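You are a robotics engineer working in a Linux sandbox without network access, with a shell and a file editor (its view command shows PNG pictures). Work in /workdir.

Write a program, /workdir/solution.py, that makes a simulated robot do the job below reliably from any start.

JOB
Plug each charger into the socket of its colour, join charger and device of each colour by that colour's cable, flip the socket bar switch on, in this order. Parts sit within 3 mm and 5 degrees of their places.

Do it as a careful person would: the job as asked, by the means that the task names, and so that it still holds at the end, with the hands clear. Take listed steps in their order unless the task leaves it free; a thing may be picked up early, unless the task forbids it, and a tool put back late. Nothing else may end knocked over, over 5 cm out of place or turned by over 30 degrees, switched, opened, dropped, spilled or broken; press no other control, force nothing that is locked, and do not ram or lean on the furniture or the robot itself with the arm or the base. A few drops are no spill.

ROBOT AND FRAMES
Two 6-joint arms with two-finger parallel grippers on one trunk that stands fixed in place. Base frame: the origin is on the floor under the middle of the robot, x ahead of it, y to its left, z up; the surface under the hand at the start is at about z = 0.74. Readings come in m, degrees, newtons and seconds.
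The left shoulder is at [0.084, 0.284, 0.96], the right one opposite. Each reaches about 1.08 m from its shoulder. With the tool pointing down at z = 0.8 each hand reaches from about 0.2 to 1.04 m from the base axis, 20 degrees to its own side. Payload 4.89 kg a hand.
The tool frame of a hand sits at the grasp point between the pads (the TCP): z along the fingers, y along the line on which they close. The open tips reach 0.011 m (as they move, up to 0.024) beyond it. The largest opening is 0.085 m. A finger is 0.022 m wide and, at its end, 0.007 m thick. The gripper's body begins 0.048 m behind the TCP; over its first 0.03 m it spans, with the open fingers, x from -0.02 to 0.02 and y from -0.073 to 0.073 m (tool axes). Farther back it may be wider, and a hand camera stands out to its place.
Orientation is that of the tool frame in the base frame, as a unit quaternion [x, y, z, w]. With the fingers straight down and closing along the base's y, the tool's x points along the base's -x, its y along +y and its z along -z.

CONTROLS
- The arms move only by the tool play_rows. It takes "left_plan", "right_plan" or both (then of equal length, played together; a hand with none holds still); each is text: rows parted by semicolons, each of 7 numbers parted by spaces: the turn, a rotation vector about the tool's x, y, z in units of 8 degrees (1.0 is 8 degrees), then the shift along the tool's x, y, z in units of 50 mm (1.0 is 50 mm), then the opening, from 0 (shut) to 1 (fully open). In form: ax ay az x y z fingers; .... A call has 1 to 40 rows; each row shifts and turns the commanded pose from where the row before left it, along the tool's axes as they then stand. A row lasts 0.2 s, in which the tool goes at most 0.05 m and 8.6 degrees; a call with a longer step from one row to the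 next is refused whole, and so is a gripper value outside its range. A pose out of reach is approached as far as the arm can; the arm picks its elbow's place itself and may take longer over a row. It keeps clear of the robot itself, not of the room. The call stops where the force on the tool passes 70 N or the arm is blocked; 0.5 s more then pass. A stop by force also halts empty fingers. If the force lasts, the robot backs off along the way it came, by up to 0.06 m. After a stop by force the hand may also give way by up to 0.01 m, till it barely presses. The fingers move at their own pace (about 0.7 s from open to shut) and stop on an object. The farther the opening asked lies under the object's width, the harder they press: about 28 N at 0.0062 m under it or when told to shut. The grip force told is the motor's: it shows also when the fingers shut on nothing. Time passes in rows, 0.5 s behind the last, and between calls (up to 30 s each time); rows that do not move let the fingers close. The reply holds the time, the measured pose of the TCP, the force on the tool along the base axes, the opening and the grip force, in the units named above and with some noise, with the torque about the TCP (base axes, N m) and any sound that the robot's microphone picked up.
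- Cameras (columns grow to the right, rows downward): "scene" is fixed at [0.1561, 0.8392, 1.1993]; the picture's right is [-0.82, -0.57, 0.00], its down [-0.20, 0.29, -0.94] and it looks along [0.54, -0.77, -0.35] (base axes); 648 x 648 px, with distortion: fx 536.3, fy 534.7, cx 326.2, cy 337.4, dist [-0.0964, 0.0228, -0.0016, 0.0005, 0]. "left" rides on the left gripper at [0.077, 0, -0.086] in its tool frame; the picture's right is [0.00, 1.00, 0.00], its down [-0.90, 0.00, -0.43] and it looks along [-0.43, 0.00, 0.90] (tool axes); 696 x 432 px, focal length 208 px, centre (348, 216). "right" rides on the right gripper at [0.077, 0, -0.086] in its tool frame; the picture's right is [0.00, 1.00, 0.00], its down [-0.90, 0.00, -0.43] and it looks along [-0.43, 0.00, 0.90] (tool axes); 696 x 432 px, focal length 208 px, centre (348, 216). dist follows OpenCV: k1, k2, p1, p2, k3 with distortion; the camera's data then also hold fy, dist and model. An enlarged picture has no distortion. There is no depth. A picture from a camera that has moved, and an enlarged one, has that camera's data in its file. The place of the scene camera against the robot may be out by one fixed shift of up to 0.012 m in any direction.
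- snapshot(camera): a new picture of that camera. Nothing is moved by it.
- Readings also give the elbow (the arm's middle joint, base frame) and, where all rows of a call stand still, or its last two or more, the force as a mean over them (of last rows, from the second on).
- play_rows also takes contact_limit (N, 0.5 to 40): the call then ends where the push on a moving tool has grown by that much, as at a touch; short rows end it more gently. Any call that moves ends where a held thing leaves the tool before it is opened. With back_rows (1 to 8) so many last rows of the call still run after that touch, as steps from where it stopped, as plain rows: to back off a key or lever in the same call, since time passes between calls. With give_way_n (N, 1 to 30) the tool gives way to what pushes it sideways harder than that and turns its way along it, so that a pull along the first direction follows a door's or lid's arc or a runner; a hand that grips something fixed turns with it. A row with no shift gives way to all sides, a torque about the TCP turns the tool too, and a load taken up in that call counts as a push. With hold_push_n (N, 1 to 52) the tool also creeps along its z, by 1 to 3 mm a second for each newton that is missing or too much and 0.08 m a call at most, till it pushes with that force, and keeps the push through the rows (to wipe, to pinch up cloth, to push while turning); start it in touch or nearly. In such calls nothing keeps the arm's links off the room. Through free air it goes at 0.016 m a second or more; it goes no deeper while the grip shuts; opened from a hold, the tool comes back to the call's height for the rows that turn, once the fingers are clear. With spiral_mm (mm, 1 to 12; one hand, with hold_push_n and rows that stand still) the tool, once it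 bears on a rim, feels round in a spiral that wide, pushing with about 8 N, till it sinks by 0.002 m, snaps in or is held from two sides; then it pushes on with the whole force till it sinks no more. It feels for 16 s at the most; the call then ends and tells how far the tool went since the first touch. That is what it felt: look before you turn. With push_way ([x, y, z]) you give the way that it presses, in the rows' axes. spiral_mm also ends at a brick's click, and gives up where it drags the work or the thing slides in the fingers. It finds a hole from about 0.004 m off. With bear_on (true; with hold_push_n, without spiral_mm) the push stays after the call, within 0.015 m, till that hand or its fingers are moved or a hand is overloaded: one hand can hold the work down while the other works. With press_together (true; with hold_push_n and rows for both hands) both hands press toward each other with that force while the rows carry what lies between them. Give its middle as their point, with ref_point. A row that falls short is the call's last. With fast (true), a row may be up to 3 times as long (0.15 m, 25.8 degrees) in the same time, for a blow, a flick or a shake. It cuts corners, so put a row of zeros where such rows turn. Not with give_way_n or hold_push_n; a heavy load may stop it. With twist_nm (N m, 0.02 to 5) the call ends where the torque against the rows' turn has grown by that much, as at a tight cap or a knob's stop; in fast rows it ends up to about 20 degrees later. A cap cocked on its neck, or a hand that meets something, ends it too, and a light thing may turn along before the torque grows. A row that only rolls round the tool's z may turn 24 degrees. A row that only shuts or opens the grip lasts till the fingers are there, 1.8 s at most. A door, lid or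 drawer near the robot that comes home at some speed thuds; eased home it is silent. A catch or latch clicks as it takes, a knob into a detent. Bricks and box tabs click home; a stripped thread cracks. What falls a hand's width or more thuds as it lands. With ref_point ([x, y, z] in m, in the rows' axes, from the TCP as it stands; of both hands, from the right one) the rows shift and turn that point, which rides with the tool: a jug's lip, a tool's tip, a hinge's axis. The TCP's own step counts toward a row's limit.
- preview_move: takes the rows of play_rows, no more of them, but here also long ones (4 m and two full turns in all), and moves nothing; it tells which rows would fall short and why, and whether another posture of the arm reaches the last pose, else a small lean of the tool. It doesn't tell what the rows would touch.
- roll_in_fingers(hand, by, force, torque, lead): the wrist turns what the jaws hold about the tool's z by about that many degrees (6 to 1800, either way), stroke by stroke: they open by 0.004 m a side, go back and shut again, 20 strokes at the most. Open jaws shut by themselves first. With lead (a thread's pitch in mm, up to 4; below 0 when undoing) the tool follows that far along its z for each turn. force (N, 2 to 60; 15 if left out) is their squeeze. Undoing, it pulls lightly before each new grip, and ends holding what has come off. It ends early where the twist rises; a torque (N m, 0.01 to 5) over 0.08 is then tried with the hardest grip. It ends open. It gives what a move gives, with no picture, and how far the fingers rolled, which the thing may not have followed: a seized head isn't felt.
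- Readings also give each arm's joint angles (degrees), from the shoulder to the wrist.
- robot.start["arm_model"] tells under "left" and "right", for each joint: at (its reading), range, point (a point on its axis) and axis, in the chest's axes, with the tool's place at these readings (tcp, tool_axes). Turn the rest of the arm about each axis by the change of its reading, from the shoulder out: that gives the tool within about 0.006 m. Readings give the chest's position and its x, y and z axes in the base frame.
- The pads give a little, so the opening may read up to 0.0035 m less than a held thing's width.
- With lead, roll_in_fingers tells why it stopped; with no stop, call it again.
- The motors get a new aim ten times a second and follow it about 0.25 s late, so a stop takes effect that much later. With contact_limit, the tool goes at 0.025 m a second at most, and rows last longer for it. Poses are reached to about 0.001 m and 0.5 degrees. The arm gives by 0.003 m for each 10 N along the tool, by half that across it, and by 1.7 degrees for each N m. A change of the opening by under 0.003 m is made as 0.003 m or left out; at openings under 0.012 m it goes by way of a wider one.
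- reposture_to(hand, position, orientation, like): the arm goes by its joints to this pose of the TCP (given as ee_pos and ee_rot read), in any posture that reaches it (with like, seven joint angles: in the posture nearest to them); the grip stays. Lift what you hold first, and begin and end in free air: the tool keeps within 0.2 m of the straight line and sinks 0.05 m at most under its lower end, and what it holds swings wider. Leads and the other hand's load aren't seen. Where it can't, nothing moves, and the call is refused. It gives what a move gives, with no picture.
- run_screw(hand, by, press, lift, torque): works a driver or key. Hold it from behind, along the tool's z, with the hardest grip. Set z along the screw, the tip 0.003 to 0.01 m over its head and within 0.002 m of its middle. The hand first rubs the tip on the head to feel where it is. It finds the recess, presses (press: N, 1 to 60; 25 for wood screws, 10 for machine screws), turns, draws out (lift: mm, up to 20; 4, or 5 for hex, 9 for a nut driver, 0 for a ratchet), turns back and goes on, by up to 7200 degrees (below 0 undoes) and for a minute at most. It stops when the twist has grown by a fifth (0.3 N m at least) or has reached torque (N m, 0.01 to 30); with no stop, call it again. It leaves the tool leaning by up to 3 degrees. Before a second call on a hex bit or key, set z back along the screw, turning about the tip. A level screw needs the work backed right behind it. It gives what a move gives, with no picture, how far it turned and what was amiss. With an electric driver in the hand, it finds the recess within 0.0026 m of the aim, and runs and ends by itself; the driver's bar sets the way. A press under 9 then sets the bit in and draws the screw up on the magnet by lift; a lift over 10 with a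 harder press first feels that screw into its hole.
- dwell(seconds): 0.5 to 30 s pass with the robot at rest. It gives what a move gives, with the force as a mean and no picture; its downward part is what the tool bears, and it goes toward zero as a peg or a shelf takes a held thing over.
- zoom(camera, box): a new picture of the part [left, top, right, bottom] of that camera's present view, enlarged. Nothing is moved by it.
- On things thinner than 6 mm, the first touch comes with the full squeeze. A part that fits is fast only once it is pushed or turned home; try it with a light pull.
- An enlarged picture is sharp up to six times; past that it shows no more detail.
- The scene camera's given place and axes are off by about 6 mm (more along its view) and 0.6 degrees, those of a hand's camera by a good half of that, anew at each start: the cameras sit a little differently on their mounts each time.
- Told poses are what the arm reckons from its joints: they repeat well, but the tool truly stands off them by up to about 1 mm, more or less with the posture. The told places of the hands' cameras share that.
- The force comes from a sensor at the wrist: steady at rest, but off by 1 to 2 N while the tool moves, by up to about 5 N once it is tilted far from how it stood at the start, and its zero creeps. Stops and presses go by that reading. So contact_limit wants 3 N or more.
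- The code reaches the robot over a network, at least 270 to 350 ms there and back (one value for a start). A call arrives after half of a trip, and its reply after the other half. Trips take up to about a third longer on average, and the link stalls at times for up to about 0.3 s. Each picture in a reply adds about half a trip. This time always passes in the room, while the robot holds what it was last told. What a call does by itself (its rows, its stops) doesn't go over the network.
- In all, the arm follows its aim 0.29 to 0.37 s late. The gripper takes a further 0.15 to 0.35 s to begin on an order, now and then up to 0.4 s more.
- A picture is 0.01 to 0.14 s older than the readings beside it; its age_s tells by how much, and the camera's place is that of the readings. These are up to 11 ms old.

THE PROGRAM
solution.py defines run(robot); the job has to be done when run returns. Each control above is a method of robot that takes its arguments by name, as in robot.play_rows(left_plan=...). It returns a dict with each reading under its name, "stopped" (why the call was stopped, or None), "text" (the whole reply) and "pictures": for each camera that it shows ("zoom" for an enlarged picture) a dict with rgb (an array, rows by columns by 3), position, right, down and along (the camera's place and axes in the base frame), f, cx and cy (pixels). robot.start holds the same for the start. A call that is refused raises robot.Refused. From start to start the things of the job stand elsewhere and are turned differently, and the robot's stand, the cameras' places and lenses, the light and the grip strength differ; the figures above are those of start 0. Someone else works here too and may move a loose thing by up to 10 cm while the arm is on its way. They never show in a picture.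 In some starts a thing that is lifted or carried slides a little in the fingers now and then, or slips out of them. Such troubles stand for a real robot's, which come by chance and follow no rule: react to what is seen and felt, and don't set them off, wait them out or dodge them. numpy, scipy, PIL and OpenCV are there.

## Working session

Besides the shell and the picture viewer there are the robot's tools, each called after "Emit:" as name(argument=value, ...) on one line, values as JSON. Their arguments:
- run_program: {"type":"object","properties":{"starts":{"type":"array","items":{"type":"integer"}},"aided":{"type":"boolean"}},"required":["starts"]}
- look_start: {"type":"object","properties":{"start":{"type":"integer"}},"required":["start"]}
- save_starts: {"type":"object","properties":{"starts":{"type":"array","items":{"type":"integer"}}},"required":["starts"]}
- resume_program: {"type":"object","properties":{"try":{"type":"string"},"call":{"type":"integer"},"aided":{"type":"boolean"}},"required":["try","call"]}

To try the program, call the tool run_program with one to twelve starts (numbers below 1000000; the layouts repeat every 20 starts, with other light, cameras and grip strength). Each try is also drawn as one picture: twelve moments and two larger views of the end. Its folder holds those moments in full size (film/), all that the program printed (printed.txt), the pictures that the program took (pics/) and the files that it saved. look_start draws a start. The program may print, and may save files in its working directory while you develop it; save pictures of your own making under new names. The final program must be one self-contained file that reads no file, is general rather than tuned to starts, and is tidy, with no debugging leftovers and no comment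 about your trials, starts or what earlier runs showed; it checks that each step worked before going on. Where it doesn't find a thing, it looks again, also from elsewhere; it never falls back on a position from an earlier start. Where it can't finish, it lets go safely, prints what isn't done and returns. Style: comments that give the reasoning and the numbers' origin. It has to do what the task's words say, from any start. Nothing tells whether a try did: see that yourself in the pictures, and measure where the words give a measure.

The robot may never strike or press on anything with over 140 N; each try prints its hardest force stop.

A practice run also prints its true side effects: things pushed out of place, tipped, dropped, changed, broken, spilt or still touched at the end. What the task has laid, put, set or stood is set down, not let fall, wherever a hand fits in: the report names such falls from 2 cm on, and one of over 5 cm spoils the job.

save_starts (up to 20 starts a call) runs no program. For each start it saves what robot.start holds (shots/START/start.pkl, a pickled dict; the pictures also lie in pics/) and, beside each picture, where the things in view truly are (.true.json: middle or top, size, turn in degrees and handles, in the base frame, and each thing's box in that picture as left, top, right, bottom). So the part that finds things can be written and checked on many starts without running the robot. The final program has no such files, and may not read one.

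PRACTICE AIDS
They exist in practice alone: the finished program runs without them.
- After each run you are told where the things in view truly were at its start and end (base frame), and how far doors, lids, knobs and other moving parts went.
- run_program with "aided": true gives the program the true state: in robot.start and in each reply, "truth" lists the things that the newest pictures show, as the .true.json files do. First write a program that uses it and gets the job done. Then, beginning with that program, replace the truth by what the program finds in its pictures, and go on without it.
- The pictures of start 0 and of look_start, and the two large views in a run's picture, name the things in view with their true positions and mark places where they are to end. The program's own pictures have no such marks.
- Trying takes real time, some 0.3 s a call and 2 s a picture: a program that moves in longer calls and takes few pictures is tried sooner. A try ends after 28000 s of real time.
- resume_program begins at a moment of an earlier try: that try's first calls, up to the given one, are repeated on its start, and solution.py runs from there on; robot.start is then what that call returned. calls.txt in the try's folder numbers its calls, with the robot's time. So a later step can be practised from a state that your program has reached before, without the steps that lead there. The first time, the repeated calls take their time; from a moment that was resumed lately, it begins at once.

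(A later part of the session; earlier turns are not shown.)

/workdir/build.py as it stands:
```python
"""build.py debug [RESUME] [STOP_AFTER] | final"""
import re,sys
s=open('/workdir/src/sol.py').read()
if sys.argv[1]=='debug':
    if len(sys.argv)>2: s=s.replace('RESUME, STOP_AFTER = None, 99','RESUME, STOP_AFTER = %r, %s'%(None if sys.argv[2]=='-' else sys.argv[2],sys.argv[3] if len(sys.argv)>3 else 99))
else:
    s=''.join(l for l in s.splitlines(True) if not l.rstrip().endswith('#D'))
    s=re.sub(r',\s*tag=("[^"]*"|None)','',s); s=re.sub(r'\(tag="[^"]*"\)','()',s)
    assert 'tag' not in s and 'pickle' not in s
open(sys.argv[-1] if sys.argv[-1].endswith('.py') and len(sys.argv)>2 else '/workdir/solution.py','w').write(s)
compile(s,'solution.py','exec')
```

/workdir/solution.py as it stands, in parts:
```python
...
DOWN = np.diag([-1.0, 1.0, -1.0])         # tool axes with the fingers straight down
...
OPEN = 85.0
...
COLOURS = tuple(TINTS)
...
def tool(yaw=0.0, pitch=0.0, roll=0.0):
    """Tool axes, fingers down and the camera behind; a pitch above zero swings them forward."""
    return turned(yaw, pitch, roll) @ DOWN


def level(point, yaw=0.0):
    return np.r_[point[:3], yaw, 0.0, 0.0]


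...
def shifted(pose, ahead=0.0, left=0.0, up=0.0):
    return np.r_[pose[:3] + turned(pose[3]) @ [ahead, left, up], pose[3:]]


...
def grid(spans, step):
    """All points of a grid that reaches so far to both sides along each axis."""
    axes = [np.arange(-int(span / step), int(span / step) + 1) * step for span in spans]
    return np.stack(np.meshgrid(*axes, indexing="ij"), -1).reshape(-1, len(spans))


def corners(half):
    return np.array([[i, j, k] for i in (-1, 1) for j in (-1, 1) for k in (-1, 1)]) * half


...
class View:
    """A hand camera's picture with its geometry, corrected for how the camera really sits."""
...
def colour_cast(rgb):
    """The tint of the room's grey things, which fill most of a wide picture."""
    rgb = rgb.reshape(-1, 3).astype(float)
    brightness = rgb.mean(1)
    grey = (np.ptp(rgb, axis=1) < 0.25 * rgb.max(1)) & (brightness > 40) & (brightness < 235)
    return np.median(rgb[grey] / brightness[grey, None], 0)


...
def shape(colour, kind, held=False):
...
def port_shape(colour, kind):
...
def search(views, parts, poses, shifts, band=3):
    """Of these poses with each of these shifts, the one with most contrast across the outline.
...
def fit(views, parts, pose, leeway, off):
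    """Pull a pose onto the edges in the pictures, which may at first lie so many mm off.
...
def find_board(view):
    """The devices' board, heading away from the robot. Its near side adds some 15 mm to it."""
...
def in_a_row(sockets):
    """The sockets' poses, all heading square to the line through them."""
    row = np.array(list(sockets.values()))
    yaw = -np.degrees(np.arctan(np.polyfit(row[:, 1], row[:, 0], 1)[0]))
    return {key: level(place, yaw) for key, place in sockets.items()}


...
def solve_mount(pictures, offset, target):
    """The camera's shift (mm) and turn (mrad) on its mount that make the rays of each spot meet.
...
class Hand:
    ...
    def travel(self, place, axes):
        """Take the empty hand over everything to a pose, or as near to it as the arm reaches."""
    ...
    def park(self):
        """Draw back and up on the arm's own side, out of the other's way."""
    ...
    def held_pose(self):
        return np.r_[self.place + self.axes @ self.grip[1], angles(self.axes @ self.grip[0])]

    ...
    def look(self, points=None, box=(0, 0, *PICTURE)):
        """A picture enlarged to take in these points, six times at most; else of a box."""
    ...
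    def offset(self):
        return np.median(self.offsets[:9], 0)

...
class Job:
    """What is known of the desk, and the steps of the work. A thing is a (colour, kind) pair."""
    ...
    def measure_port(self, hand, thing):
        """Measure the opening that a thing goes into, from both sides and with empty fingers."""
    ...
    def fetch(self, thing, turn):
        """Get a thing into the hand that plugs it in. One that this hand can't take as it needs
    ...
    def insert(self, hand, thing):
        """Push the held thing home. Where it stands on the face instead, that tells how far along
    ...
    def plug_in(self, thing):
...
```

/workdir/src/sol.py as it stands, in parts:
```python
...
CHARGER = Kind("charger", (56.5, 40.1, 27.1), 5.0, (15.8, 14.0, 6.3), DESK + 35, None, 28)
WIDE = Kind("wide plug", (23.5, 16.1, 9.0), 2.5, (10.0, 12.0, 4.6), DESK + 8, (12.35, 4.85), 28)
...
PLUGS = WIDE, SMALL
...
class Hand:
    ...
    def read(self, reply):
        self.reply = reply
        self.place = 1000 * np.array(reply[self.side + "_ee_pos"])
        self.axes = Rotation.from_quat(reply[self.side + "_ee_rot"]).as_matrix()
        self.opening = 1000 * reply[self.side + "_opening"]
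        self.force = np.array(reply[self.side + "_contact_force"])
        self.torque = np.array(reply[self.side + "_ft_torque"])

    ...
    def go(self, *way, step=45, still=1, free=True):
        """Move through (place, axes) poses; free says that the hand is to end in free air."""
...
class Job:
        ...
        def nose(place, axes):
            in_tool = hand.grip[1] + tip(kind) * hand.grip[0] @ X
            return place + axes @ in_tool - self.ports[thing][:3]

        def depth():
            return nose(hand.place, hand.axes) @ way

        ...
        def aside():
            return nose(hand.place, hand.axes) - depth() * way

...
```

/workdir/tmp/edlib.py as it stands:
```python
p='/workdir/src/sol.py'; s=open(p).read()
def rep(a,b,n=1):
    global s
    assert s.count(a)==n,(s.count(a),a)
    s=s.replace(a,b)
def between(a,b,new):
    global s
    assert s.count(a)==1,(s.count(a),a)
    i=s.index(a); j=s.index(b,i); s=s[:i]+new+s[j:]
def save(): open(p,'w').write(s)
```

```bash
cd /workdir && sed -n 1328,1432p src/sol.py && cat tmp/ed54.py | head -20 && sed -n 1544,1590p src/sol.py
```

```text
            self.ports[thing] = port
        return placed(tip(thing[1]) * X, hand.held_pose()) - view.eye

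    def insert(self, hand, thing):
        """Push the held thing home. Where it stands on the face instead, that tells how far along
        the line of sight it really is, and the next go is aimed the better for it."""
        kind, stood = thing[1], None
        way, home = turned(self.ports[thing][3])[:, 0], kind.nose[0]

        def before(gap):
            return hand.bringing(shifted(self.ports[thing], -tip(kind) - gap))

        def nose(place, axes):
            in_tool = hand.grip[1] + tip(kind) * hand.grip[0] @ X
            return place + axes @ in_tool - self.ports[thing][:3]

        def depth():
            return nose(hand.place, hand.axes) @ way

        def tell(what):  #D
            print("   tip", what, nose(hand.place, hand.axes), "%.0f" % (hand.force @ -way), hand.snapped, hand.held_pose()[3:])  #D
#D
        def aside():
            return nose(hand.place, hand.axes) - depth() * way

        def entered():
            return depth() > max(met + 0.8, home / 5)

        for turn in range(6):
            # A stop by force ends the other hand's press, too.
            bearing = hand.reply[self.other(hand).side + "_contact_force"][2]
            if kind is SMALL and stood and bearing < 15:
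                raise Trouble("the other hand no longer bears on the board")
            sight = self.take_aim(hand, thing)
            if stood and nose(*stood) @ way < 5:
                print("   face at %.1f" % (nose(*stood) @ way))  #D
                pose = hand.held_pose()
                pose[:3] -= max(nose(*stood) @ way, -5) * sight / (sight @ way)
                hand.regard_as_held(pose)
            hand.go(before(2.5), step=5)
            hand.snapped = False
            hand.touch(before(2.5)[0], *before(-6), 4)
            if kind is CHARGER:           # pushed after a slide, it would lever itself out
                self.see_held(hand, thing)
            met = depth()
            tell("t")  #D
            # Standing 3 mm short, or farther aside than is felt round, it has slid in the fingers.
            if met > -3 and np.linalg.norm(aside()) < 5:
                hand.press(way, 9, 1.0)
                tell("l")  #D
                # Feeling round drags what a plug goes into, so there it waits for the second go.
                if not entered() and (turn > 0 or kind is CHARGER):
                    hand.press(way, 9, 0.4, spiral_mm=2 if turn < 3 else 4)
                    tell("s")  #D
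                # A device gives a mm or two in its bay, so there only the full push tells.
                if entered() or kind is SMALL:
                    hand.press(way, kind.push, 2.2)
                    tell("p")  #D
                # Deeper than home with no snap, it is sliding in the fingers or shoving the board.
                if (entered() and depth() < (home - 1 if hand.snapped else home + 2.5)
                        and not hand.reply["stopped"]):
                    hand.press(way, 1.3 * kind.push, 1.6)
                    tell("p")  #D
            stood = hand.place, hand.axes
            if hand.snapped:
                # What a plug has dragged off the line by more than a mm is taken back.
                dragged = aside() * (1 - 1 / max(np.linalg.norm(aside()), 1)) * (kind in PLUGS)
                hand.go((hand.place - dragged, hand.axes), step=3, free=False)
                return
            hand.go(stood, (hand.place - way * (max(depth(), 0) + 3), hand.axes), before(9), step=5)
        raise Trouble(f"the {name(thing)} does not go in")

    def plug_in(self, thing):
        (colour, kind), turn = thing, self.failures[thing]
        hand, holder = self.plugger(thing), self.other(self.plugger(thing))
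        print("=====", name(thing), turn, hand.side, "t", max(hand.reply["t"], holder.reply["t"]))  #D
        if kind is SMALL and turn > 0:    # the board may have moved; if it's hidden, the port tells
            with suppress(Trouble):
                self.retry(self.survey_board, 2)
        holder.park()
        if kind in PLUGS:
            self.ports[thing] = self.measure_port(hand, thing)
        self.fetch(thing, turn)
        # It comes in straight from far enough to clear the neighbours in their sockets.
        port = self.ports[thing]
        self.carry(hand, thing, shifted(port, -tip(kind) - (65 if kind is CHARGER else 35)))
        self.see_held(hand, thing)
        higher = hand.held_pose()[2] - port[2]
        above, axes = hand.bringing(shifted(port, -tip(kind) - 20, 0, higher))
        low = hand.bringing(shifted(port, -tip(kind) - 20, 0, 2))[0]
        hand.go((above, axes), step=12)
        if kind is CHARGER and hand.touch(low, low, axes, 8):
            raise Trouble(f"something lies in front of the {colour} socket")
        hand.go((low, axes), hand.bringing(shifted(port, -tip(kind) - 9)), step=12)
        if kind is SMALL:
            self.hold_board(holder, port)
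        self.insert(hand, thing)
        self.seated[thing] = hand.held_pose()
        del self.loose[thing]
        if kind is CHARGER:
            self.ports[colour, WIDE] = shifted(self.ports[thing], -CHARGER.body[0])
        hand.let_go()
        holder.park()

    def put_back(self, hand, thing):
exec(open('/workdir/tmp/edlib.py').read())
rep('''PLUGS = WIDE, SMALL
''','''PLUGS = WIDE, SMALL

# Ways to take a charger: by its ends or its sides, and how far ahead of its middle. Only the plain
# one serves for plugging it in; 16 mm off the middle, the whole pad still lies on its side.
Hold = namedtuple("Hold", "ends ahead")
HOLDS = PLAIN, *_ = Hold(False, 0), Hold(True, 0), Hold(False, 16), Hold(False, -16)
'''.replace('''HOLDS = PLAIN, *_ = Hold(False, 0), Hold(True, 0), Hold(False, 16), Hold(False, -16)''','''PLAIN = Hold(False, 0)
HOLDS = PLAIN, Hold(True, 0), Hold(False, 16), Hold(False, -16)'''))
rep('''def grid(spans, step):''','''def askew(roll):
    """How far a charger is rolled from lying on the nearest of its faces."""
    return (roll + 45) % 90 - 45


def span(pose, hold):
    """A lying charger's size between the fingers."""
    return CHARGER.body[0 if hold.ends else 1 + round(pose[5] / 90) % 2]


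#D
    def work(self):
        t = self.left.reply["t"]  #D
        if t > 0: self.load(RESUME or sorted(glob.glob("/workdir/runs/*/state_%.1f.pkl" % t))[-1]); self.get_bearings = lambda: None  #D
        self.get_bearings()
        while len(self.seated) < len(THINGS):
            self.dump()  #D
            if len(self.seated) >= STOP_AFTER: return  #D
            if self.next_thing()[1] is CHARGER:   # it or its neighbours may have been moved
                self.note_loose(self.overlook(self.left, 0))
            thing = self.next_thing()
            try:
                self.plug_in(thing)
            except Trouble as trouble:
                print(f"A go at the {name(thing)} failed: {trouble}.")
                self.recover(thing)
                self.failures[thing] += 1
                if self.failures[thing] >= 7:
                    raise
            if len(self.seated) == len(THINGS):
                self.inspect()
        self.dump()  #D
        self.retry(self.switch_on)


THINGS = [(colour, kind) for kind in (CHARGER, WIDE, SMALL) for colour in COLOURS]


def name(thing):
    return f"{thing[0]} {thing[1].name}"


def run(robot):
    job = Job(robot)
    try:
        job.work()
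    except (Trouble, robot.Refused) as trouble:
        undone = [name(thing) for thing in THINGS if thing not in job.seated]
        print(f"Stopped: {trouble}. Not done: {', '.join(undone + ['switch'])}.")
    finally:  #D
        pickle.dump(LOG, open("log.pkl", "wb"))  #D
    for hand in job.left, job.right:
        with suppress(Trouble):
            hand.park()
    print("END", job.switched_on, len(job.seated), max(job.left.reply["t"], job.right.reply["t"]), dict((name(k), v) for k, v in job.failures.items()), "\n" + "." * 2330)  #D
```

```bash
cd /workdir && cat > tmp/ed55.py <<'E'
exec(open('/workdir/tmp/edlib.py').read())
rep('''        def aside():
            return nose(hand.place, hand.axes) - depth() * way
''','''        def aside(line=thing):
            off = nose(hand.place, hand.axes) + self.ports[thing][:3] - self.ports[line][:3]
            return off - (off @ way) * way
''')
rep('''                # What a plug has dragged off the line by more than a mm is taken back.
                dragged = aside() * (1 - 1 / max(np.linalg.norm(aside()), 1)) * (kind in PLUGS)
                hand.go((hand.place - dragged, hand.axes), step=3, free=False)
''','''                # A plug may have dragged its device aside, or its charger may hang aslant on its
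                # prongs. What is over a mm off the device's or the socket's line is taken back.
                off = aside((thing[0], CHARGER) if kind is WIDE else thing) * (kind in PLUGS)
                back = off * (1 - 1 / max(np.linalg.norm(off), 1))
                print("   straighten", kind.name, aside(), off, back, hand.force)  #D
                hand.go((hand.place - back, hand.axes), step=3, free=False)
                print("   straightened", aside((thing[0], CHARGER) if kind is WIDE else thing), hand.force)  #D
''')
done()
E
cat tmp/edlib.py; tail -3 tmp/ed54.py
```

```text
p='/workdir/src/sol.py'; s=open(p).read()
def rep(a,b,n=1):
    global s
    assert s.count(a)==n,(s.count(a),a)
    s=s.replace(a,b)
def between(a,b,new):
    global s
    assert s.count(a)==1,(s.count(a),a)
    i=s.index(a); j=s.index(b,i); s=s[:i]+new+s[j:]
def save(): open(p,'w').write(s)
                self.lay_down(hand, thing, goal, doubt=6.5 * self.is_toppled(thing))
''')
save()
```

```bash
cd /workdir && sed -i 's/^done()/save()/' tmp/ed55.py && python3 tmp/ed55.py && python3 build.py debug && python3 - <<'E'
s=open('/workdir/solution.py').read()
a='''        self.insert(hand, thing)
        self.seated[thing] = hand.held_pose()
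'''
assert s.count(a)==1
s=s.replace(a,'''        self.insert(hand, thing)
        if kind is CHARGER:   # practice only: tilt it on purpose
            k = (COLOURS.index(colour) + int(abs(self.bar[1]) * 10)) % 4
            d = np.array([[0, 0, -3.5], [0, 0, 3.0], [0, 2, -2.5], [0, 0, -2.0]][k])
            hand.go((hand.place + d, hand.axes), step=1, free=False)
            print("   TILTED", colour, d, hand.force)
        self.seated[thing] = hand.held_pose()
''')
a='''            self.ports[thing] = self.measure_port(hand, thing)
        self.fetch(thing, turn)
'''
assert s.count(a)==1
s=s.replace(a,'''            self.ports[thing] = self.measure_port(hand, thing)
            if kind is WIDE: print("   PORTOFF", colour, (self.ports[thing] - shifted(self.ports[colour, CHARGER], -56.5))[:3])
        self.fetch(thing, turn)
''')
open('/workdir/solution.py','w').write(s); compile(s,'x','exec')
E
```

```text
(no output)
```

Emit:
run_program(starts=[7016,7010,7024,7007,6005,6013], aided=true)

```text
start 7016: the program ran to its end; ended at 792 s after 390 calls; force stops 0; side effects: none; picture: runs/052_start7016/film.png
truly, at the start (base frame, m): red charger middle [0.671, 0.347, 0.775], turned -172.0 degrees; green charger middle [0.682, 0.268, 0.775], turned -172.0 degrees; yellow charger middle [0.577, 0.333, 0.775], turned -172.0 degrees; purple charger middle [0.588, 0.254, 0.775], turned -172.0 degrees; red cable middle [0.634, -0.02, 0.746]; red wide plug middle [0.614, 0.144, 0.748], turned 91.0 degrees; red small plug middle [0.654, 0.143, 0.748], turned 88.0 degrees; green cable middle [0.55, -0.02, 0.746]; green wide plug middle [0.53, 0.144, 0.748], turned 91.0 degrees; green small plug middle [0.57, 0.143, 0.748], turned 87.0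 degrees; yellow cable middle [0.634, -0.39, 0.746]; yellow wide plug middle [0.614, -0.226, 0.748], turned 91.0 degrees; yellow small plug middle [0.654, -0.227, 0.748], turned 89.0 degrees; purple cable middle [0.55, -0.39, 0.746]; purple wide plug middle [0.53, -0.226, 0.748], turned 91.0 degrees; purple small plug middle [0.57, -0.227, 0.748], turned 89.0 degrees
truly, at the end (base frame, m): red charger middle [0.795, 0.412, 0.781], turned 0.0 degrees; green charger middle [0.795, 0.26, 0.781], turned -2.0 degrees; yellow charger middle [0.795, 0.184, 0.781], turned 19.0 degrees; purple charger middle [0.795, 0.336, 0.781], turned 1.0 degrees; red cable middle [0.609, 0.234, 0.764]; red wide plug middle [0.748, 0.412, 0.781], turned -8.0 degrees; red small plug middle [0.703, 0.058, 0.775], turned -59.0 degrees; green cable middle [0.617, 0.106, 0.765]; green wide plug middle [0.748, 0.26, 0.779], turned -18.0 degrees; green small plug middle [0.701, -0.131, 0.775], turned 8.0 degrees; yellow cable middle [0.603, -0.036, 0.763]; yellow wide plug middle [0.748, 0.184, 0.78], turned 2.0 degrees; yellow small plug middle [0.7, -0.226, 0.782], turned -25.0 degrees; purple cable middle [0.591, 0.149, 0.765]; purple wide plug middle [0.748, 0.336, 0.78], turned 6.0 degrees; purple small plug middle [0.703, -0.038, 0.785], turned 0.0 degrees
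 asked; the commanded pose now lies on the row's line, as far along as the tool got"]
   fit 104 rocker [837.6 297.7 821.1  -0.1  -6.4   0. ] 0.98
END True 12 792.0 {} 
.......................................................................................................................................................................................................................................................................................................................................................................................................................................................................................................................................................................................................................................................................................................................................................................................................................................................................................................................................................................................................................................................................................................................................................................................................................................................................................................................................................................................................................................................................................................................................................................................................................................................................................................................................................................................................................................................................................................................................................................................................................................................................................................................................................................................................................................................................................................................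...................................................................................................

start 7010: the program ran to its end; ended at 1011 s after 461 calls; force stops 0; side effects: none; picture: runs/052_start7010/film.png
truly, at the start (base frame, m): red charger middle [0.823, 0.279, 0.775], turned 178.0 degrees; green charger middle [0.82, 0.199, 0.775], turned 178.0 degrees; yellow charger middle [0.728, 0.282, 0.775], turned 178.0 degrees; purple charger middle [0.725, 0.202, 0.775], turned 178.0 degrees; red cable middle [0.734, -0.07, 0.746]; red wide plug middle [0.714, 0.094, 0.748], turned 91.0 degrees; red small plug middle [0.754, 0.093, 0.748], turned 88.0 degrees; green cable middle [0.65, -0.07, 0.746]; green wide plug middle [0.63, 0.094, 0.748], turned 91.0 degrees; green small plug middle [0.67, 0.093, 0.748], turned 87.0 degrees; yellow cable middle [0.734, -0.44, 0.746]; yellow wide plug middle [0.714, -0.276, 0.748], turned 91.0 degrees; yellow small plug middle [0.754, -0.277, 0.748], turned 89.0 degrees; purple cable middle [0.65, -0.44, 0.746]; purple wide plug middle [0.63, -0.276, 0.748], turned 91.0 degrees; purple small plug middle [0.67, -0.277, 0.748], turned 89.0 degrees
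truly, at the end (base frame, m): red charger middle [0.895, 0.362, 0.781], turned 41.0 degrees; green charger middle [0.894, 0.21, 0.781], turned -2.0 degrees; yellow charger middle [0.895, 0.134, 0.782], turned -33.0 degrees; purple charger middle [0.895, 0.286, 0.781], turned -9.0 degrees; red cable middle [0.687, 0.2, 0.761]; red wide plug middle [0.848, 0.362, 0.781], turned -5.0 degrees; red small plug middle [0.789, 0.007, 0.775], turned 63.0 degrees; green cable middle [0.701, 0.027, 0.761]; green wide plug middle [0.848, 0.211, 0.779], turned 11.0 degrees; green small plug middle [0.791, -0.182, 0.775], turned 7.0 degrees; yellow cable middle [0.695, -0.07, 0.762]; yellow wide plug middle [0.849, 0.134, 0.781], turned 42.0 degrees; yellow small plug middle [0.79, -0.276, 0.782], turned 23.0 degrees; purple cable middle [0.689, 0.098, 0.763]; purple wide plug middle [0.848, 0.286, 0.781], turned -8.0 degrees; purple small plug middle [0.791, -0.088, 0.785], turned 3.0 degrees
asked; the commanded pose now lies on the row's line, as far along as the tool got"]
   fit 117 rocker [938.3 247.9 821.4  -0.   -6.8   0. ] 0.98
END True 12 1011.0 {} 
...............................................................................................................................................................................................................................................................................................................................................................................................................................................................................................................................................................................................................................................................................................................................................................................................................................................................................................................................................................................................................................................................................................................................................................................................................................................................................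...........................................................................................................................................................................................................................................................................................................................................................................................................................................................................................................................................................................................................................................................................................................................................................................................................................................................................................................................................................................................................................................................................................................................................

start 7024: the program ran to its end; ended at 863 s after 420 calls; force stops 0; side effects: none; picture: runs/052_start7024/film.png
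truly, at the start (base frame, m): red charger middle [0.693, 0.362, 0.775], turned -172.0 degrees; green charger middle [0.704, 0.283, 0.775], turned -172.0 degrees; yellow charger middle [0.599, 0.35, 0.775], turned -172.0 degrees; purple charger middle [0.61, 0.27, 0.775], turned -172.0 degrees; red cable middle [0.634, -0.02, 0.746]; red wide plug middle [0.614, 0.144, 0.748], turned 91.0 degrees; red small plug middle [0.654, 0.143, 0.748], turned 88.0 degrees; green cable middle [0.55, -0.02, 0.746]; green wide plug middle [0.53, 0.144, 0.748], turned 91.0 degrees; green small plug middle [0.57, 0.143, 0.748], turned 87.0 degrees; yellow cable middle [0.634, -0.39, 0.746]; yellow wide plug middle [0.614, -0.226, 0.748], turned 91.0 degrees; yellow small plug middle [0.654, -0.227, 0.748], turned 89.0 degrees; purple cable middle [0.55, -0.39, 0.746]; purple wide plug middle [0.53, -0.226, 0.748], turned 91.0 degrees; purple small plug middle [0.57, -0.227, 0.748], turned 89.0 degrees
truly, at the end (base frame, m): red charger middle [0.795, 0.412, 0.781], turned -1.0 degrees; green charger middle [0.795, 0.26, 0.781], turned 14.0 degrees; yellow charger middle [0.795, 0.184, 0.781], turned 45.0 degrees; purple charger middle [0.795, 0.336, 0.781], turned 0.0 degrees; red cable middle [0.612, 0.22, 0.762]; red wide plug middle [0.748, 0.412, 0.781], turned 16.0 degrees; red small plug middle [0.712, 0.064, 0.775], turned 20.0 degrees; green cable middle [0.607, 0.098, 0.764]; green wide plug middle [0.748, 0.26, 0.781], turned 34.0 degrees; green small plug middle [0.705, -0.124, 0.775], turned 36.0 degrees; yellow cable middle [0.601, -0.025, 0.761]; yellow wide plug middle [0.748, 0.184, 0.781], turned -33.0 degrees; yellow small plug middle [0.701, -0.219,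 0.782], turned 22.0 degrees; purple cable middle [0.593, 0.143, 0.764]; purple wide plug middle [0.748, 0.336, 0.781], turned 60.0 degrees; purple small plug middle [0.709, -0.03, 0.785], turned 18.0 degrees
anded pose now lies on the row's line, as far along as the tool got"]
   fit 111 rocker [838.4 297.6 822.6  -0.1  -6.5   0. ] 0.97
END True 12 862.3 {'red charger': 2} 
......................................................................................................................................................................................................................................................................................................................................................................................................................................................................................................................................................................................................................................................................................................................................................................................................................................................................................................................................................................................................................................................................................................................................................................................................................................................................................................................................................................................................................................................................................................................................................................................................................................................................................................................................................................................................................................................................................................................................................................................................................................................................................................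....................................................................................................................................................................................................................................................................................................................

start 7007: the program ran to its end; ended at 854 s after 403 calls; force stops 0; side effects: none; picture: runs/052_start7007/film.png
truly, at the start (base frame, m): red charger middle [0.708, 0.341, 0.775], turned 167.0 degrees; green charger middle [0.69, 0.263, 0.775], turned 167.0 degrees; yellow charger middle [0.615, 0.362, 0.775], turned 167.0 degrees; purple charger middle [0.597, 0.284, 0.775], turned 167.0 degrees; red cable middle [0.634, -0.02, 0.746]; red wide plug middle [0.614, 0.144, 0.748], turned 91.0 degrees; red small plug middle [0.654, 0.143, 0.748], turned 88.0 degrees; green cable middle [0.55, -0.02, 0.746]; green wide plug middle [0.53, 0.144, 0.748], turned 91.0 degrees; green small plug middle [0.57, 0.143, 0.748], turned 87.0 degrees; yellow cable middle [0.634, -0.39, 0.746]; yellow wide plug middle [0.614, -0.226, 0.748], turned 91.0 degrees; yellow small plug middle [0.654, -0.227, 0.748], turned 89.0 degrees; purple cable middle [0.55, -0.39, 0.746]; purple wide plug middle [0.53, -0.226, 0.748], turned 91.0 degrees; purple small plug middle [0.57, -0.227, 0.748], turned 89.0 degrees
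truly, at the end (base frame, m): red charger middle [0.795, 0.412, 0.781], turned 1.0 degrees; green charger middle [0.795, 0.26, 0.781], turned 0.0 degrees; yellow charger middle [0.795, 0.184, 0.782], turned -52.0 degrees; purple charger middle [0.795, 0.336, 0.781], turned -2.0 degrees; red cable middle [0.592, 0.257, 0.762]; red wide plug middle [0.748, 0.412, 0.781], turned -1.0 degrees; red small plug middle [0.692, 0.057, 0.775], turned -1.0 degrees; green cable middle [0.604, 0.083, 0.761]; green wide plug middle [0.748, 0.26, 0.781], turned -14.0 degrees; green small plug middle [0.694, -0.133, 0.775], turned 12.0 degrees; yellow cable middle [0.601, -0.036, 0.767]; yellow wide plug middle [0.748, 0.183, 0.781], turned -1.0 degrees; yellow small plug middle [0.693, -0.227, 0.782], turned 0.0 degrees; purple cable middle [0.588, 0.141, 0.763]; purple wide plug middle [0.748, 0.336, 0.78], turned -17.0 degrees; purple small plug middle [0.693, -0.039, 0.785], turned 7.0 degrees
 asked; the commanded pose now lies on the row's line, as far along as the tool got"]
   fit 106 rocker [837.5 297.7 822.2  -0.   -6.8   0. ] 0.99
END True 12 854.1 {} 
.............................................................................................................................................................................................................................................................................................................................................................................................................................................................................................................................................................................................................................................................................................................................................................................................................................................................................................................................................................................................................................................................................................................................................................................................................................................................................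.............................................................................................................................................................................................................................................................................................................................................................................................................................................................................................................................................................................................................................................................................................................................................................................................................................................................................................................................................................................................................................................................................................................................................

start 6005: the program ran to its end; ended at 834 s after 414 calls; force stops 0; side effects: none; picture: runs/052_start6005/film.png
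truly, at the start (base frame, m): red charger middle [0.607, 0.35, 0.775], turned -180.0 degrees; green charger middle [0.607, 0.27, 0.775], turned -180.0 degrees; yellow charger middle [0.512, 0.35, 0.775], turned -180.0 degrees; purple charger middle [0.512, 0.27, 0.775], turned 180.0 degrees; red cable middle [0.584, -0.02, 0.746]; red wide plug middle [0.564, 0.144, 0.748], turned 91.0 degrees; red small plug middle [0.604, 0.143, 0.748], turned 88.0 degrees; green cable middle [0.5, -0.02, 0.746]; green wide plug middle [0.48, 0.144, 0.748], turned 91.0 degrees; green small plug middle [0.52, 0.143, 0.748], turned 87.0 degrees; yellow cable middle [0.584, -0.39, 0.746]; yellow wide plug middle [0.564, -0.226, 0.748], turned 91.0 degrees; yellow small plug middle [0.604, -0.227, 0.748], turned 89.0 degrees; purple cable middle [0.5, -0.39, 0.746]; purple wide plug middle [0.48, -0.226, 0.748], turned 91.0 degrees; purple small plug middle [0.52, -0.227, 0.748], turned 89.0 degrees
truly, at the end (base frame, m): red charger middle [0.745, 0.412, 0.781], turned 45.0 degrees; green charger middle [0.745, 0.26, 0.781], turned 0.0 degrees; yellow charger middle [0.745, 0.184, 0.781], turned -42.0 degrees; purple charger middle [0.745, 0.336, 0.781], turned -1.0 degrees; red cable middle [0.562, 0.232, 0.764]; red wide plug middle [0.698, 0.412, 0.781], turned -46.0 degrees; red small plug middle [0.653, 0.052, 0.775], turned -24.0 degrees; green cable middle [0.57, 0.102, 0.766]; green wide plug middle [0.698, 0.26, 0.781], turned 13.0 degrees; green small plug middle [0.651, -0.137, 0.775], turned 54.0 degrees; yellow cable middle [0.554, -0.036, 0.764]; yellow wide plug middle [0.698, 0.184, 0.78], turned 22.0 degrees; yellow small plug middle [0.649, -0.232, 0.782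], turned 20.0 degrees; purple cable middle [0.542, 0.146, 0.765]; purple wide plug middle [0.698, 0.336, 0.78], turned 15.0 degrees; purple small plug middle [0.652, -0.043, 0.785], turned 9.0 degrees
the tool got"]
   fit 109 rocker [787.  298.7 822.6   0.2  -6.8   0. ] 0.99
   missed left [ 330.  420. 1010.] [-0.3 -1.8 -0.9]
END True 12 834.0 {'purple charger': 1} 
.............................................................................................................................................................................................................................................................................................................................................................................................................................................................................................................................................................................................................................................................................................................................................................................................................................................................................................................................................................................................................................................................................................................................................................................................................................................................................................................................................................................................................................................................................................................................................................................................................................................................................................................................................................................................................................................................................................................................................................................................................................................................................................................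.............................................................................................................................................................................................................................................................................................................

start 6013: the program ran to its end; ended at 879 s after 423 calls; force stops 0; side effects: none; picture: runs/052_start6013/film.png
truly, at the start (base frame, m): red charger middle [0.714, 0.306, 0.775], turned -177.0 degrees; green charger middle [0.718, 0.226, 0.775], turned -177.0 degrees; yellow charger middle [0.619, 0.301, 0.775], turned -177.0 degrees; purple charger middle [0.623, 0.221, 0.775], turned -177.0 degrees; red cable middle [0.684, -0.07, 0.746]; red wide plug middle [0.664, 0.094, 0.748], turned 91.0 degrees; red small plug middle [0.704, 0.093, 0.748], turned 88.0 degrees; green cable middle [0.6, -0.07, 0.746]; green wide plug middle [0.58, 0.094, 0.748], turned 91.0 degrees; green small plug middle [0.62, 0.093, 0.748], turned 87.0 degrees; yellow cable middle [0.684, -0.44, 0.746]; yellow wide plug middle [0.664, -0.276, 0.748], turned 91.0 degrees; yellow small plug middle [0.704, -0.277, 0.748], turned 89.0 degrees; purple cable middle [0.6, -0.44, 0.746]; purple wide plug middle [0.58, -0.276, 0.748], turned 91.0 degrees; purple small plug middle [0.62, -0.277, 0.748], turned 89.0 degrees
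truly, at the end (base frame, m): red charger middle [0.845, 0.362, 0.781], turned 44.0 degrees; green charger middle [0.845, 0.21, 0.781], turned -43.0 degrees; yellow charger middle [0.845, 0.134, 0.782], turned 83.0 degrees; purple charger middle [0.845, 0.286, 0.781], turned -3.0 degrees; red cable middle [0.64, 0.203, 0.764]; red wide plug middle [0.798, 0.362, 0.781], turned 28.0 degrees; red small plug middle [0.76, 0.014, 0.775], turned 11.0 degrees; green cable middle [0.655, 0.048, 0.762]; green wide plug middle [0.798, 0.21, 0.781], turned 32.0 degrees; green small plug middle [0.75, -0.175, 0.775], turned 44.0 degrees; yellow cable middle [0.648, -0.075, 0.762]; yellow wide plug middle [0.798, 0.134, 0.782], turned -138.0 degrees; yellow small plug middle [0.744, -0.271, 0.782], turned 11.0 degrees; purple cable middle [0.643, 0.092, 0.763]; purple wide plug middle [0.798, 0.286, 0.78], turned -9.0 degrees; purple small plug middle [0.756, -0.081, 0.785], turned 3.0 degrees
 asked; the commanded pose now lies on the row's line, as far along as the tool got"]
   fit 109 rocker [888.2 247.9 821.8  -0.   -6.6   0. ] 0.97
END True 12 878.7 {} 
.............................................................................................................................................................................................................................................................................................................................................................................................................................................................................................................................................................................................................................................................................................................................................................................................................................................................................................................................................................................................................................................................................................................................................................................................................................................................................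.............................................................................................................................................................................................................................................................................................................................................................................................................................................................................................................................................................................................................................................................................................................................................................................................................................................................................................................................................................................................................................................................................................................................................
```

```bash
cd /workdir && cp src/final_050.py solution.py && for d in runs/052_start*; do echo "== $d"; grep "TILTED\|PORTOFF\|straighten wide\|A go at" -A1 $d/printed.txt | grep "TILTED\|PORTOFF\|straighten\|A go at" | cut -c1-150; done
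```

```text
== runs/052_start6005
   TILTED green [0. 0. 3.] [-4.2 -1.  -6. ]
   TILTED red [ 0.  0. -2.] [-8.1  0.   3.7]
A go at the purple charger failed: the fingers closed to 0.0 mm on the purple charger.
   TILTED purple [ 0.   2.  -2.5] [-8.3 -6.8  7.2]
   TILTED yellow [ 0.   0.  -3.5] [-7.5 -0.3  8.2]
   PORTOFF green [0.2 0.2 0.5]
   straighten wide plug [-0.  -0.2 -1. ] [ 0.   0.  -0.5] [ 0.  0. -0.] [-28.2   3.3   6.2]
   straightened [ 0.   0.  -0.3] [-6.9  2.6  2.4]
   PORTOFF red [ 0.2 -0.2  0.9]
   straighten wide plug [ 0.   0.  -1.2] [-0.  -0.  -0.3] [-0. -0. -0.] [-28.2   0.6   4.4]
   straightened [-0.  -0.1  0.1] [-6.9  0.6 -0.2]
   PORTOFF purple [ 0.3  0.6 -0.8]
   straighten wide plug [-0.  -0.6 -1. ] [ 0.   0.  -1.7] [ 0.   0.  -0.7] [-26.7  -0.3   6.6]
   straightened [ 0.   0.  -1.4] [-11.6  -1.6   1.1]
   PORTOFF yellow [ 1.5  0.7 -1.1]
   straighten wide plug [-0.  -0.4 -0.6] [-0.  -0.1 -1.7] [-0.  -0.1 -0.7] [-27.    2.7   7.9]
   straightened [-0.  -0.  -1.5] [-9.6  1.5  1.9]
== runs/052_start6013
   TILTED green [ 0.  0. -2.] [-6.6 -0.1  0.9]
   TILTED red [0. 0. 3.] [-3.   2.9 -7.1]
   TILTED purple [ 0.   0.  -3.5] [-6.4 -0.1  7. ]
   TILTED yellow [ 0.   2.  -2.5] [-5.9 -2.2  4.1]
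   PORTOFF green [ 0.9  0.8 -0.7]
   straighten wide plug [-0.  -1.  -0.7] [-0.  -0.2 -1.4] [-0.  -0.1 -0.4] [-28.4   1.    5.8]
   straightened [ 0.   0.1 -0.8] [-5.3 -0.8  0.1]
   PORTOFF red [ 0.1 -0.3  0.4]
   straighten wide plug [-0.  -0.  -0.2] [-0.  -0.3  0.2] [-0. -0.  0.] [-27.3   1.8   6. ]
   straightened [-0.  -0.3  0.3] [-7.7  1.9  1.9]
   PORTOFF purple [ 1.   0.8 -1.1]
   straighten wide plug [-0.  -0.5 -0.8] [ 0.   0.1 -1.9] [ 0.   0.  -0.9] [-28.8   0.1   6.3]
   straightened [ 0.   0.2 -1.5] [-8.  -0.7 -0.2]
   PORTOFF yellow [ 0.7 -0.1  0.1]
   straighten wide plug [-0.  -0.2 -0.7] [-0.  -0.3 -0.6] [-0. -0. -0.] [-27.    3.4   5.4]
   straightened [-0.  -0.1 -0.3] [-9.5  0.8  1.1]
== runs/052_start7007
   TILTED red [ 0.  0. -2.] [-5.8 -0.6  3.9]
   TILTED green [0. 0. 3.] [-2.9  0.3 -6.6]
   TILTED yellow [ 0.   0.  -3.5] [-10.6   1.7   8.7]
   TILTED purple [ 0.   2.  -2.5] [-8.8 -2.6  6.1]
   PORTOFF green [ 0.8  0.2 -0.5]
   straighten wide plug [-0.   0.2 -0.9] [-0.   0.1 -1.5] [-0.   0.  -0.5] [-26.9   1.    5.2]
   straightened [-0.   0.2 -1.3] [-8.5  0.4  0.6]
   PORTOFF red [ 1.1  0.2 -1.1]
   straighten wide plug [-0.   0.2 -0.5] [-0.   0.5 -1.7] [-0.   0.2 -0.7] [-26.9   2.1   4.9]
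   straightened [-0.   0.4 -1.3] [-5.  -0.2 -0.9]
   PORTOFF purple [ 0.6  0.2 -1.7]
   straighten wide plug [ 0.  -0.3 -1. ] [ 0.  -0.3 -2.7] [ 0.  -0.2 -1.7] [-26.    1.7   4.6]
   straightened [ 0.  -0.2 -1.9] [-8.6  0.2 -1.1]
   PORTOFF yellow [ 1.1  0.1 -1.2]
   straighten wide plug [-0.   0.2 -2.1] [-0.   0.4 -3.3] [-0.   0.3 -2.3] [-26.9  -0.1   5.5]
   straightened [-0.   0.2 -2.5] [-5.  -1.6 -1.1]
== runs/052_start7010
   TILTED red [ 0.   2.  -2.5] [-8.9 -2.7  4.2]
   TILTED green [ 0.   0.  -3.5] [-5.4  0.4  4.5]
   TILTED yellow [ 0.  0. -2.] [-9.6  3.   3.1]
   TILTED purple [0. 0. 3.] [-2.9 -1.3 -6.6]
   PORTOFF green [ 0.8 -0.1 -0.8]
   straighten wide plug [ 0.   0.7 -3.6] [ 0.   0.8 -4.5] [ 0.   0.6 -3.5] [-28.5  -0.8   3.7]
   straightened [ 0.   1.1 -0.9] [-5.5 -0.8  0.5]
   PORTOFF red [ 0.5  0.1 -0.2]
   straighten wide plug [ 0.   0.1 -0.1] [ 0.   0.1 -0.3] [ 0.  0. -0.] [-27.7   1.6   6.6]
   straightened [ 0.   0.1 -0.1] [-9.6  2.4  3.1]
   PORTOFF purple [ 0.7  0.2 -1.1]
   straighten wide plug [-0.  -0.4 -0. ] [ 0.   0.2 -1.1] [ 0.   0.  -0.1] [-28.    1.7   6.3]
   straightened [ 0.   0.2 -0.9] [-4.9  0.   1.7]
   PORTOFF yellow [ 1.2 -0.2 -0.5]
   straighten wide plug [-0.  -0.1 -0.7] [ 0.   0.  -1.3] [ 0.   0.  -0.3] [-30.8   4.4   7. ]
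   straightened [ 0.   0.2 -0.9] [-8.7  1.9  2.3]
== runs/052_start7016
   TILTED green [ 0.  0. -2.] [-6.4  0.   3.1]
   TILTED red [0. 0. 3.] [-3.  -0.5 -6.6]
   TILTED purple [ 0.   0.  -3.5] [-8.2  2.3  4.9]
   TILTED yellow [ 0.   2.  -2.5] [-7.2 -5.   3.7]
   PORTOFF green [ 0.4 -0.1 -1.7]
   straighten wide plug [ 0.   0.  -1.9] [ 0.   0.  -3.7] [ 0.   0.  -2.7] [-26.1   1.    3.8]
   straightened [ 0.   0.2 -2. ] [-5.   0.6 -3.6]
   PORTOFF red [ 1.5 -0.  -1. ]
   straighten wide plug [-0.  -0.3 -1.4] [-0.  -0.2 -2.4] [-0.  -0.1 -1.4] [-25.9   0.2   4.8]
   straightened [-0.  -0.2 -2. ] [-7.5 -0.7 -2.2]
   PORTOFF purple [ 0.4  0.  -1.1]
   straighten wide plug [ 0.   0.2 -1.5] [ 0.   0.  -2.6] [ 0.   0.  -1.6] [-26.3   0.4   3.6]
   straightened [ 0.   0.2 -2.3] [-6.5 -0.8 -2.4]
   PORTOFF yellow [ 1.1  0.2 -2.2]
   straighten wide plug [-0.  -0.3 -1.8] [ 0.   0.  -3.9] [ 0.   0.  -2.9] [-25.8   1.2   3.9]
   straightened [ 0.  0. -2.] [-6.3 -1.4 -3.6]
== runs/052_start7024
   TILTED green [ 0.   0.  -3.5] [-6.4 -1.6  6.8]
A go at the red charger failed: a finger met something beside the red charger.
A go at the red charger failed: it slipped out of the fingers.
   TILTED purple [0. 0. 3.] [-5.8  0.9 -5.2]
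   TILTED yellow [ 0.  0. -2.] [-7.4  2.   4.1]
   TILTED red [ 0.   2.  -2.5] [-6.5 -3.8  3. ]
   PORTOFF green [ 0.5  1.  -0.8]
   straighten wide plug [-0.  -1.  -0.8] [ 0.   0.5 -1.6] [ 0.   0.2 -0.6] [-28.6  -0.9   7.1]
   straightened [ 0.   0.7 -1.3] [-6.1 -1.3  0.6]
   PORTOFF red [ 0.7 -0.5 -0.2]
   straighten wide plug [ 0.   0.5 -0.6] [ 0.   0.1 -0.8] [ 0.  0. -0.] [-30.2   0.8   7.5]
   straightened [ 0.   0.  -0.5] [-8.6  1.5  1.6]
   PORTOFF purple [ 0.7  0.  -0.3]
   straighten wide plug [0.  0.1 0.5] [0.  0.  0.2] [0. 0. 0.] [-28.7   0.8   7.2]
   straightened [0.  0.2 0.3] [-7.3  0.8  2.4]
   PORTOFF yellow [ 1.2  0.2 -0.8]
   straighten wide plug [ 0.   0.1 -0.3] [ 0.   0.4 -1.1] [ 0.   0.1 -0.2] [-28.6   2.2   7.1]
   straightened [ 0.   0.4 -1. ] [-7.3 -0.3  2.7]
```

```bash
cd /workdir && sed -n 244,254p runs/051_start7016/calls.txt && python3 build.py debug && cat > tmp/harness.py <<'E'
import sys
s=open('/workdir/solution.py').read()
s=s[:s.index('def run(robot):')]+'''
def run(robot):
    import json
    job = Job(robot); L = job.left
    def load(f):
        j = json.load(open(f)); j["rgb"] = cv2.imread(f[:-5] + ".png")[..., ::-1].copy(); return j
    P = [load(f) for f in sorted(glob.glob("/workdir/runs/%s/pics/*_zoom.json"))[:26]]
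    L.cast = colour_cast(P[0]["rgb"]); job.right.cast = colour_cast(P[1]["rgb"])
    for _ in range(3): L.look()
    off = L.offset()
    target = np.array(P[10]["position"]) * 1000 + DOWN @ (250 * np.array([-0.3, 0, 0.954]))
    L.mount = solve_mount(P[10:17], off, target)
    V = lambda p: View(p, off, L.mount, L.cast)
    job.board = find_board(View(P[9], off * 0, np.zeros(6), job.right.cast))
    job.middles = {L: np.array([680., 200]), job.right: np.array([660., -130])}
    socks = {}
    for k, c in enumerate(["yellow", "green", "purple", "red"]):
        a, b = P[18 + 2 * k], P[19 + 2 * k]
        g = level((np.array(a["position"]) + b["position"]) * 500 + [132, 0, -146]); views = [V(a), V(b)]; parts = port_shape(c, CHARGER)
        socks[c, CHARGER] = fit(views, parts, search(views, parts, [g], grid((9, 8, 5), 1.0)), [3, 3, 3, 0, 0, 1], 1)[0]
    job.ports.update(in_a_row(socks)); job.bar = np.mean(list(job.ports.values()), 0)
    for (c, k), p in list(job.ports.items()):
        job.seated[c, k] = shifted(p, -28.25); job.ports[c, WIDE] = shifted(p, -56.5)
    thing = ("%s", WIDE)
    job.loose[thing] = np.array(%s)
    def charger():
        g = job.seated[thing[0], CHARGER]; views = []
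        L.asked = OPEN
        for side in -60, 60:
            L.travel(shifted(g, -10, side, 85)[:3], tool(g[3])); views.append(L.look(g[:3] + corners([60, 40, 15])))
        pose, sup = fit(views, shape(thing[0], CHARGER), g, [3, 3, 3, 5, 8, 5], 3)
        print("CHARGER", pose - g, sup, [(t["name"], t.get("middle")) for t in robot.snapshot(camera="left").get("truth", []) if thing[0] in t["name"]])
    job.right.park(); charger()
    job.plug_in(thing)
    print("PORTOFF", (job.ports[thing] - shifted(job.ports[thing[0], CHARGER], -56.5))[:3])
    charger()
''' % tuple(sys.argv[1:4])
open('/workdir/solution.py','w').write(s); compile(s,'x','exec')
E
python3 tmp/harness.py 051_start7016 green "[560., 140, 748, 90, 0, 0]"; python3 - <<'E'
import json,glob
print(json.load(open(glob.glob('/workdir/shots/*/pics/*left*.true.json')[0]))[:1] if isinstance(json.load(open(glob.glob('/workdir/shots/*/pics/*left*.true.json')[0])),list) else list(json.load(open(glob.glob('/workdir/shots/*/pics/*left*.true.json')[0])).items())[:2])
E
```

```text
244 515.4 s play_rows
245 517.8 s play_rows
246 519.4 s play_rows
247 523.1 s play_rows
248 526.7 s play_rows
249 531.0 s play_rows
250 534.4 s play_rows
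251 534.7 s zoom
252 537.4 s play_rows
253 537.7 s zoom
254 542.1 s play_rows
[('time_s', 0.0), ('things', [{'name': 'red charger', 'centre': [0.664, 0.311, 0.775], 'size': [0.027, 0.04, 0.072], 'yaw': -179.0, 'tilt': 90, 'foot_top_z': [0.762, 0.789], 'box': [372, 212, 392, 242]}, {'name': 'green charger', 'centre': [0.666, 0.231, 0.775], 'size': [0.027, 0.04, 0.072], 'yaw': -179.0, 'tilt': 90, 'foot_top_z': [0.762, 0.789], 'box': [338, 212, 356, 243]}, {'name': 'yellow charger', 'centre': [0.569, 0.31, 0.775], 'size': [0.027, 0.04, 0.072], 'yaw': -179.0, 'tilt': 90, 'foot_top_z': [0.762, 0.789], 'box': [373, 170, 395, 205]}, {'name': 'purple charger', 'centre': [0.571, 0.23, 0.775], 'size': [0.027, 0.04, 0.072], 'yaw': -179.0, 'tilt': 90, 'foot_top_z': [0.762, 0.789], 'box': [336, 171, 356, 206]}, {'name': 'red cable', 'centre': [0.634, -0.07, 0.746], 'corners': [[0.654, 0.074, 0.748], [0.614, 0.074, 0.748], [0.616, -0.196, 0.746], [0.652, -0.196, 0.746]], 'top_z': 0.749, 'box': [163, 198, 281, 224]}, {'name': 'red wide plug', 'centre': [0.614, 0.094, 0.748], 'size': [0.009, 0.016, 0.041], 'yaw': 91.0, 'tilt': 90, 'foot_top_z': [0.744, 0.753], 'box': [279, 200, 297, 207]}, {'name': 'red small plug', 'centre': [0.654, 0.093, 0.748], 'size': [0.008, 0.013, 0.038], 'yaw': 88.0, 'tilt': 90, 'foot_top_z': [0.744, 0.752], 'box': [281, 217, 298, 222]}, {'name': 'green cable', 'centre': [0.55, -0.07, 0.746], 'corners': [[0.57, 0.074, 0.748], [0.53, 0.074, 0.748], [0.532, -0.196, 0.746], [0.568, -0.196, 0.746]], 'top_z': 0.749, 'box': [148, 161, 276, 192]}, {'name': 'green wide plug', 'centre': [0.53, 0.094, 0.748], 'size': [0.009, 0.016, 0.041], 'yaw': 91.0, 'tilt': 90, 'foot_top_z': [0.744, 0.753], 'box': [273, 164, 293, 172]}, {'name': 'green small plug', 'centre': [0.57, 0.093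, 0.748], 'size': [0.008, 0.013, 0.038], 'yaw': 87.0, 'tilt': 90, 'foot_top_z': [0.744, 0.752], 'box': [276, 183, 294, 189]}, {'name': 'yellow cable', 'centre': [0.634, -0.44, 0.746], 'corners': [[0.654, -0.296, 0.748], [0.614, -0.296, 0.748], [0.615, -0.566, 0.746], [0.652, -0.566, 0.746]], 'top_z': 0.749, 'box': [5, 198, 127, 225]}, {'name': 'yellow wide plug', 'centre': [0.614, -0.276, 0.748], 'size': [0.009, 0.016, 0.041], 'yaw': 91.0, 'tilt': 90, 'foot_top_z': [0.744, 0.753], 'box': [119, 201, 140, 208]}, {'name': 'yellow small plug', 'centre': [0.654, -0.277, 0.748], 'size': [0.008, 0.013, 0.038], 'yaw': 89.0, 'tilt': 90, 'foot_top_z': [0.744, 0.752], 'box': [127, 217, 145, 222]}, {'name': 'purple cable', 'centre': [0.55, -0.44, 0.746], 'corners': [[0.57, -0.296, 0.748], [0.53, -0.296, 0.748], [0.531, -0.566, 0.746], [0.568, -0.566, 0.746]], 'top_z': 0.749, 'box': [0, 161, 110, 192]}, {'name': 'purple wide plug', 'centre': [0.53, -0.276, 0.748], 'size': [0.009, 0.016, 0.041], 'yaw': 91.0, 'tilt': 90, 'foot_top_z': [0.744, 0.753], 'box': [101, 164, 124, 172]}, {'name': 'purple small plug', 'centre': [0.57, -0.277, 0.748], 'size': [0.008, 0.013, 0.038], 'yaw': 89.0, 'tilt': 90, 'foot_top_z': [0.744, 0.752], 'box': [110, 183, 130, 189]}])]
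```

```bash
cd /workdir && sed -i 's/(t\["name"\], t.get("middle"))/(t["name"], t.get("centre"), t.get("tilt"), t.get("foot_top_z"))/' tmp/harness.py && python3 build.py debug && python3 tmp/harness.py 051_start7016 green "[560., 140, 748, 90, 0, 0]" && grep -n "CHARGER\", pose" solution.py
```

```text
1612:        print("CHARGER", pose - g, sup, [(t["name"], t.get("centre"), t.get("tilt"), t.get("foot_top_z")) for t in robot.snapshot(camera="left").get("truth", []) if thing[0] in t["name"]])
```

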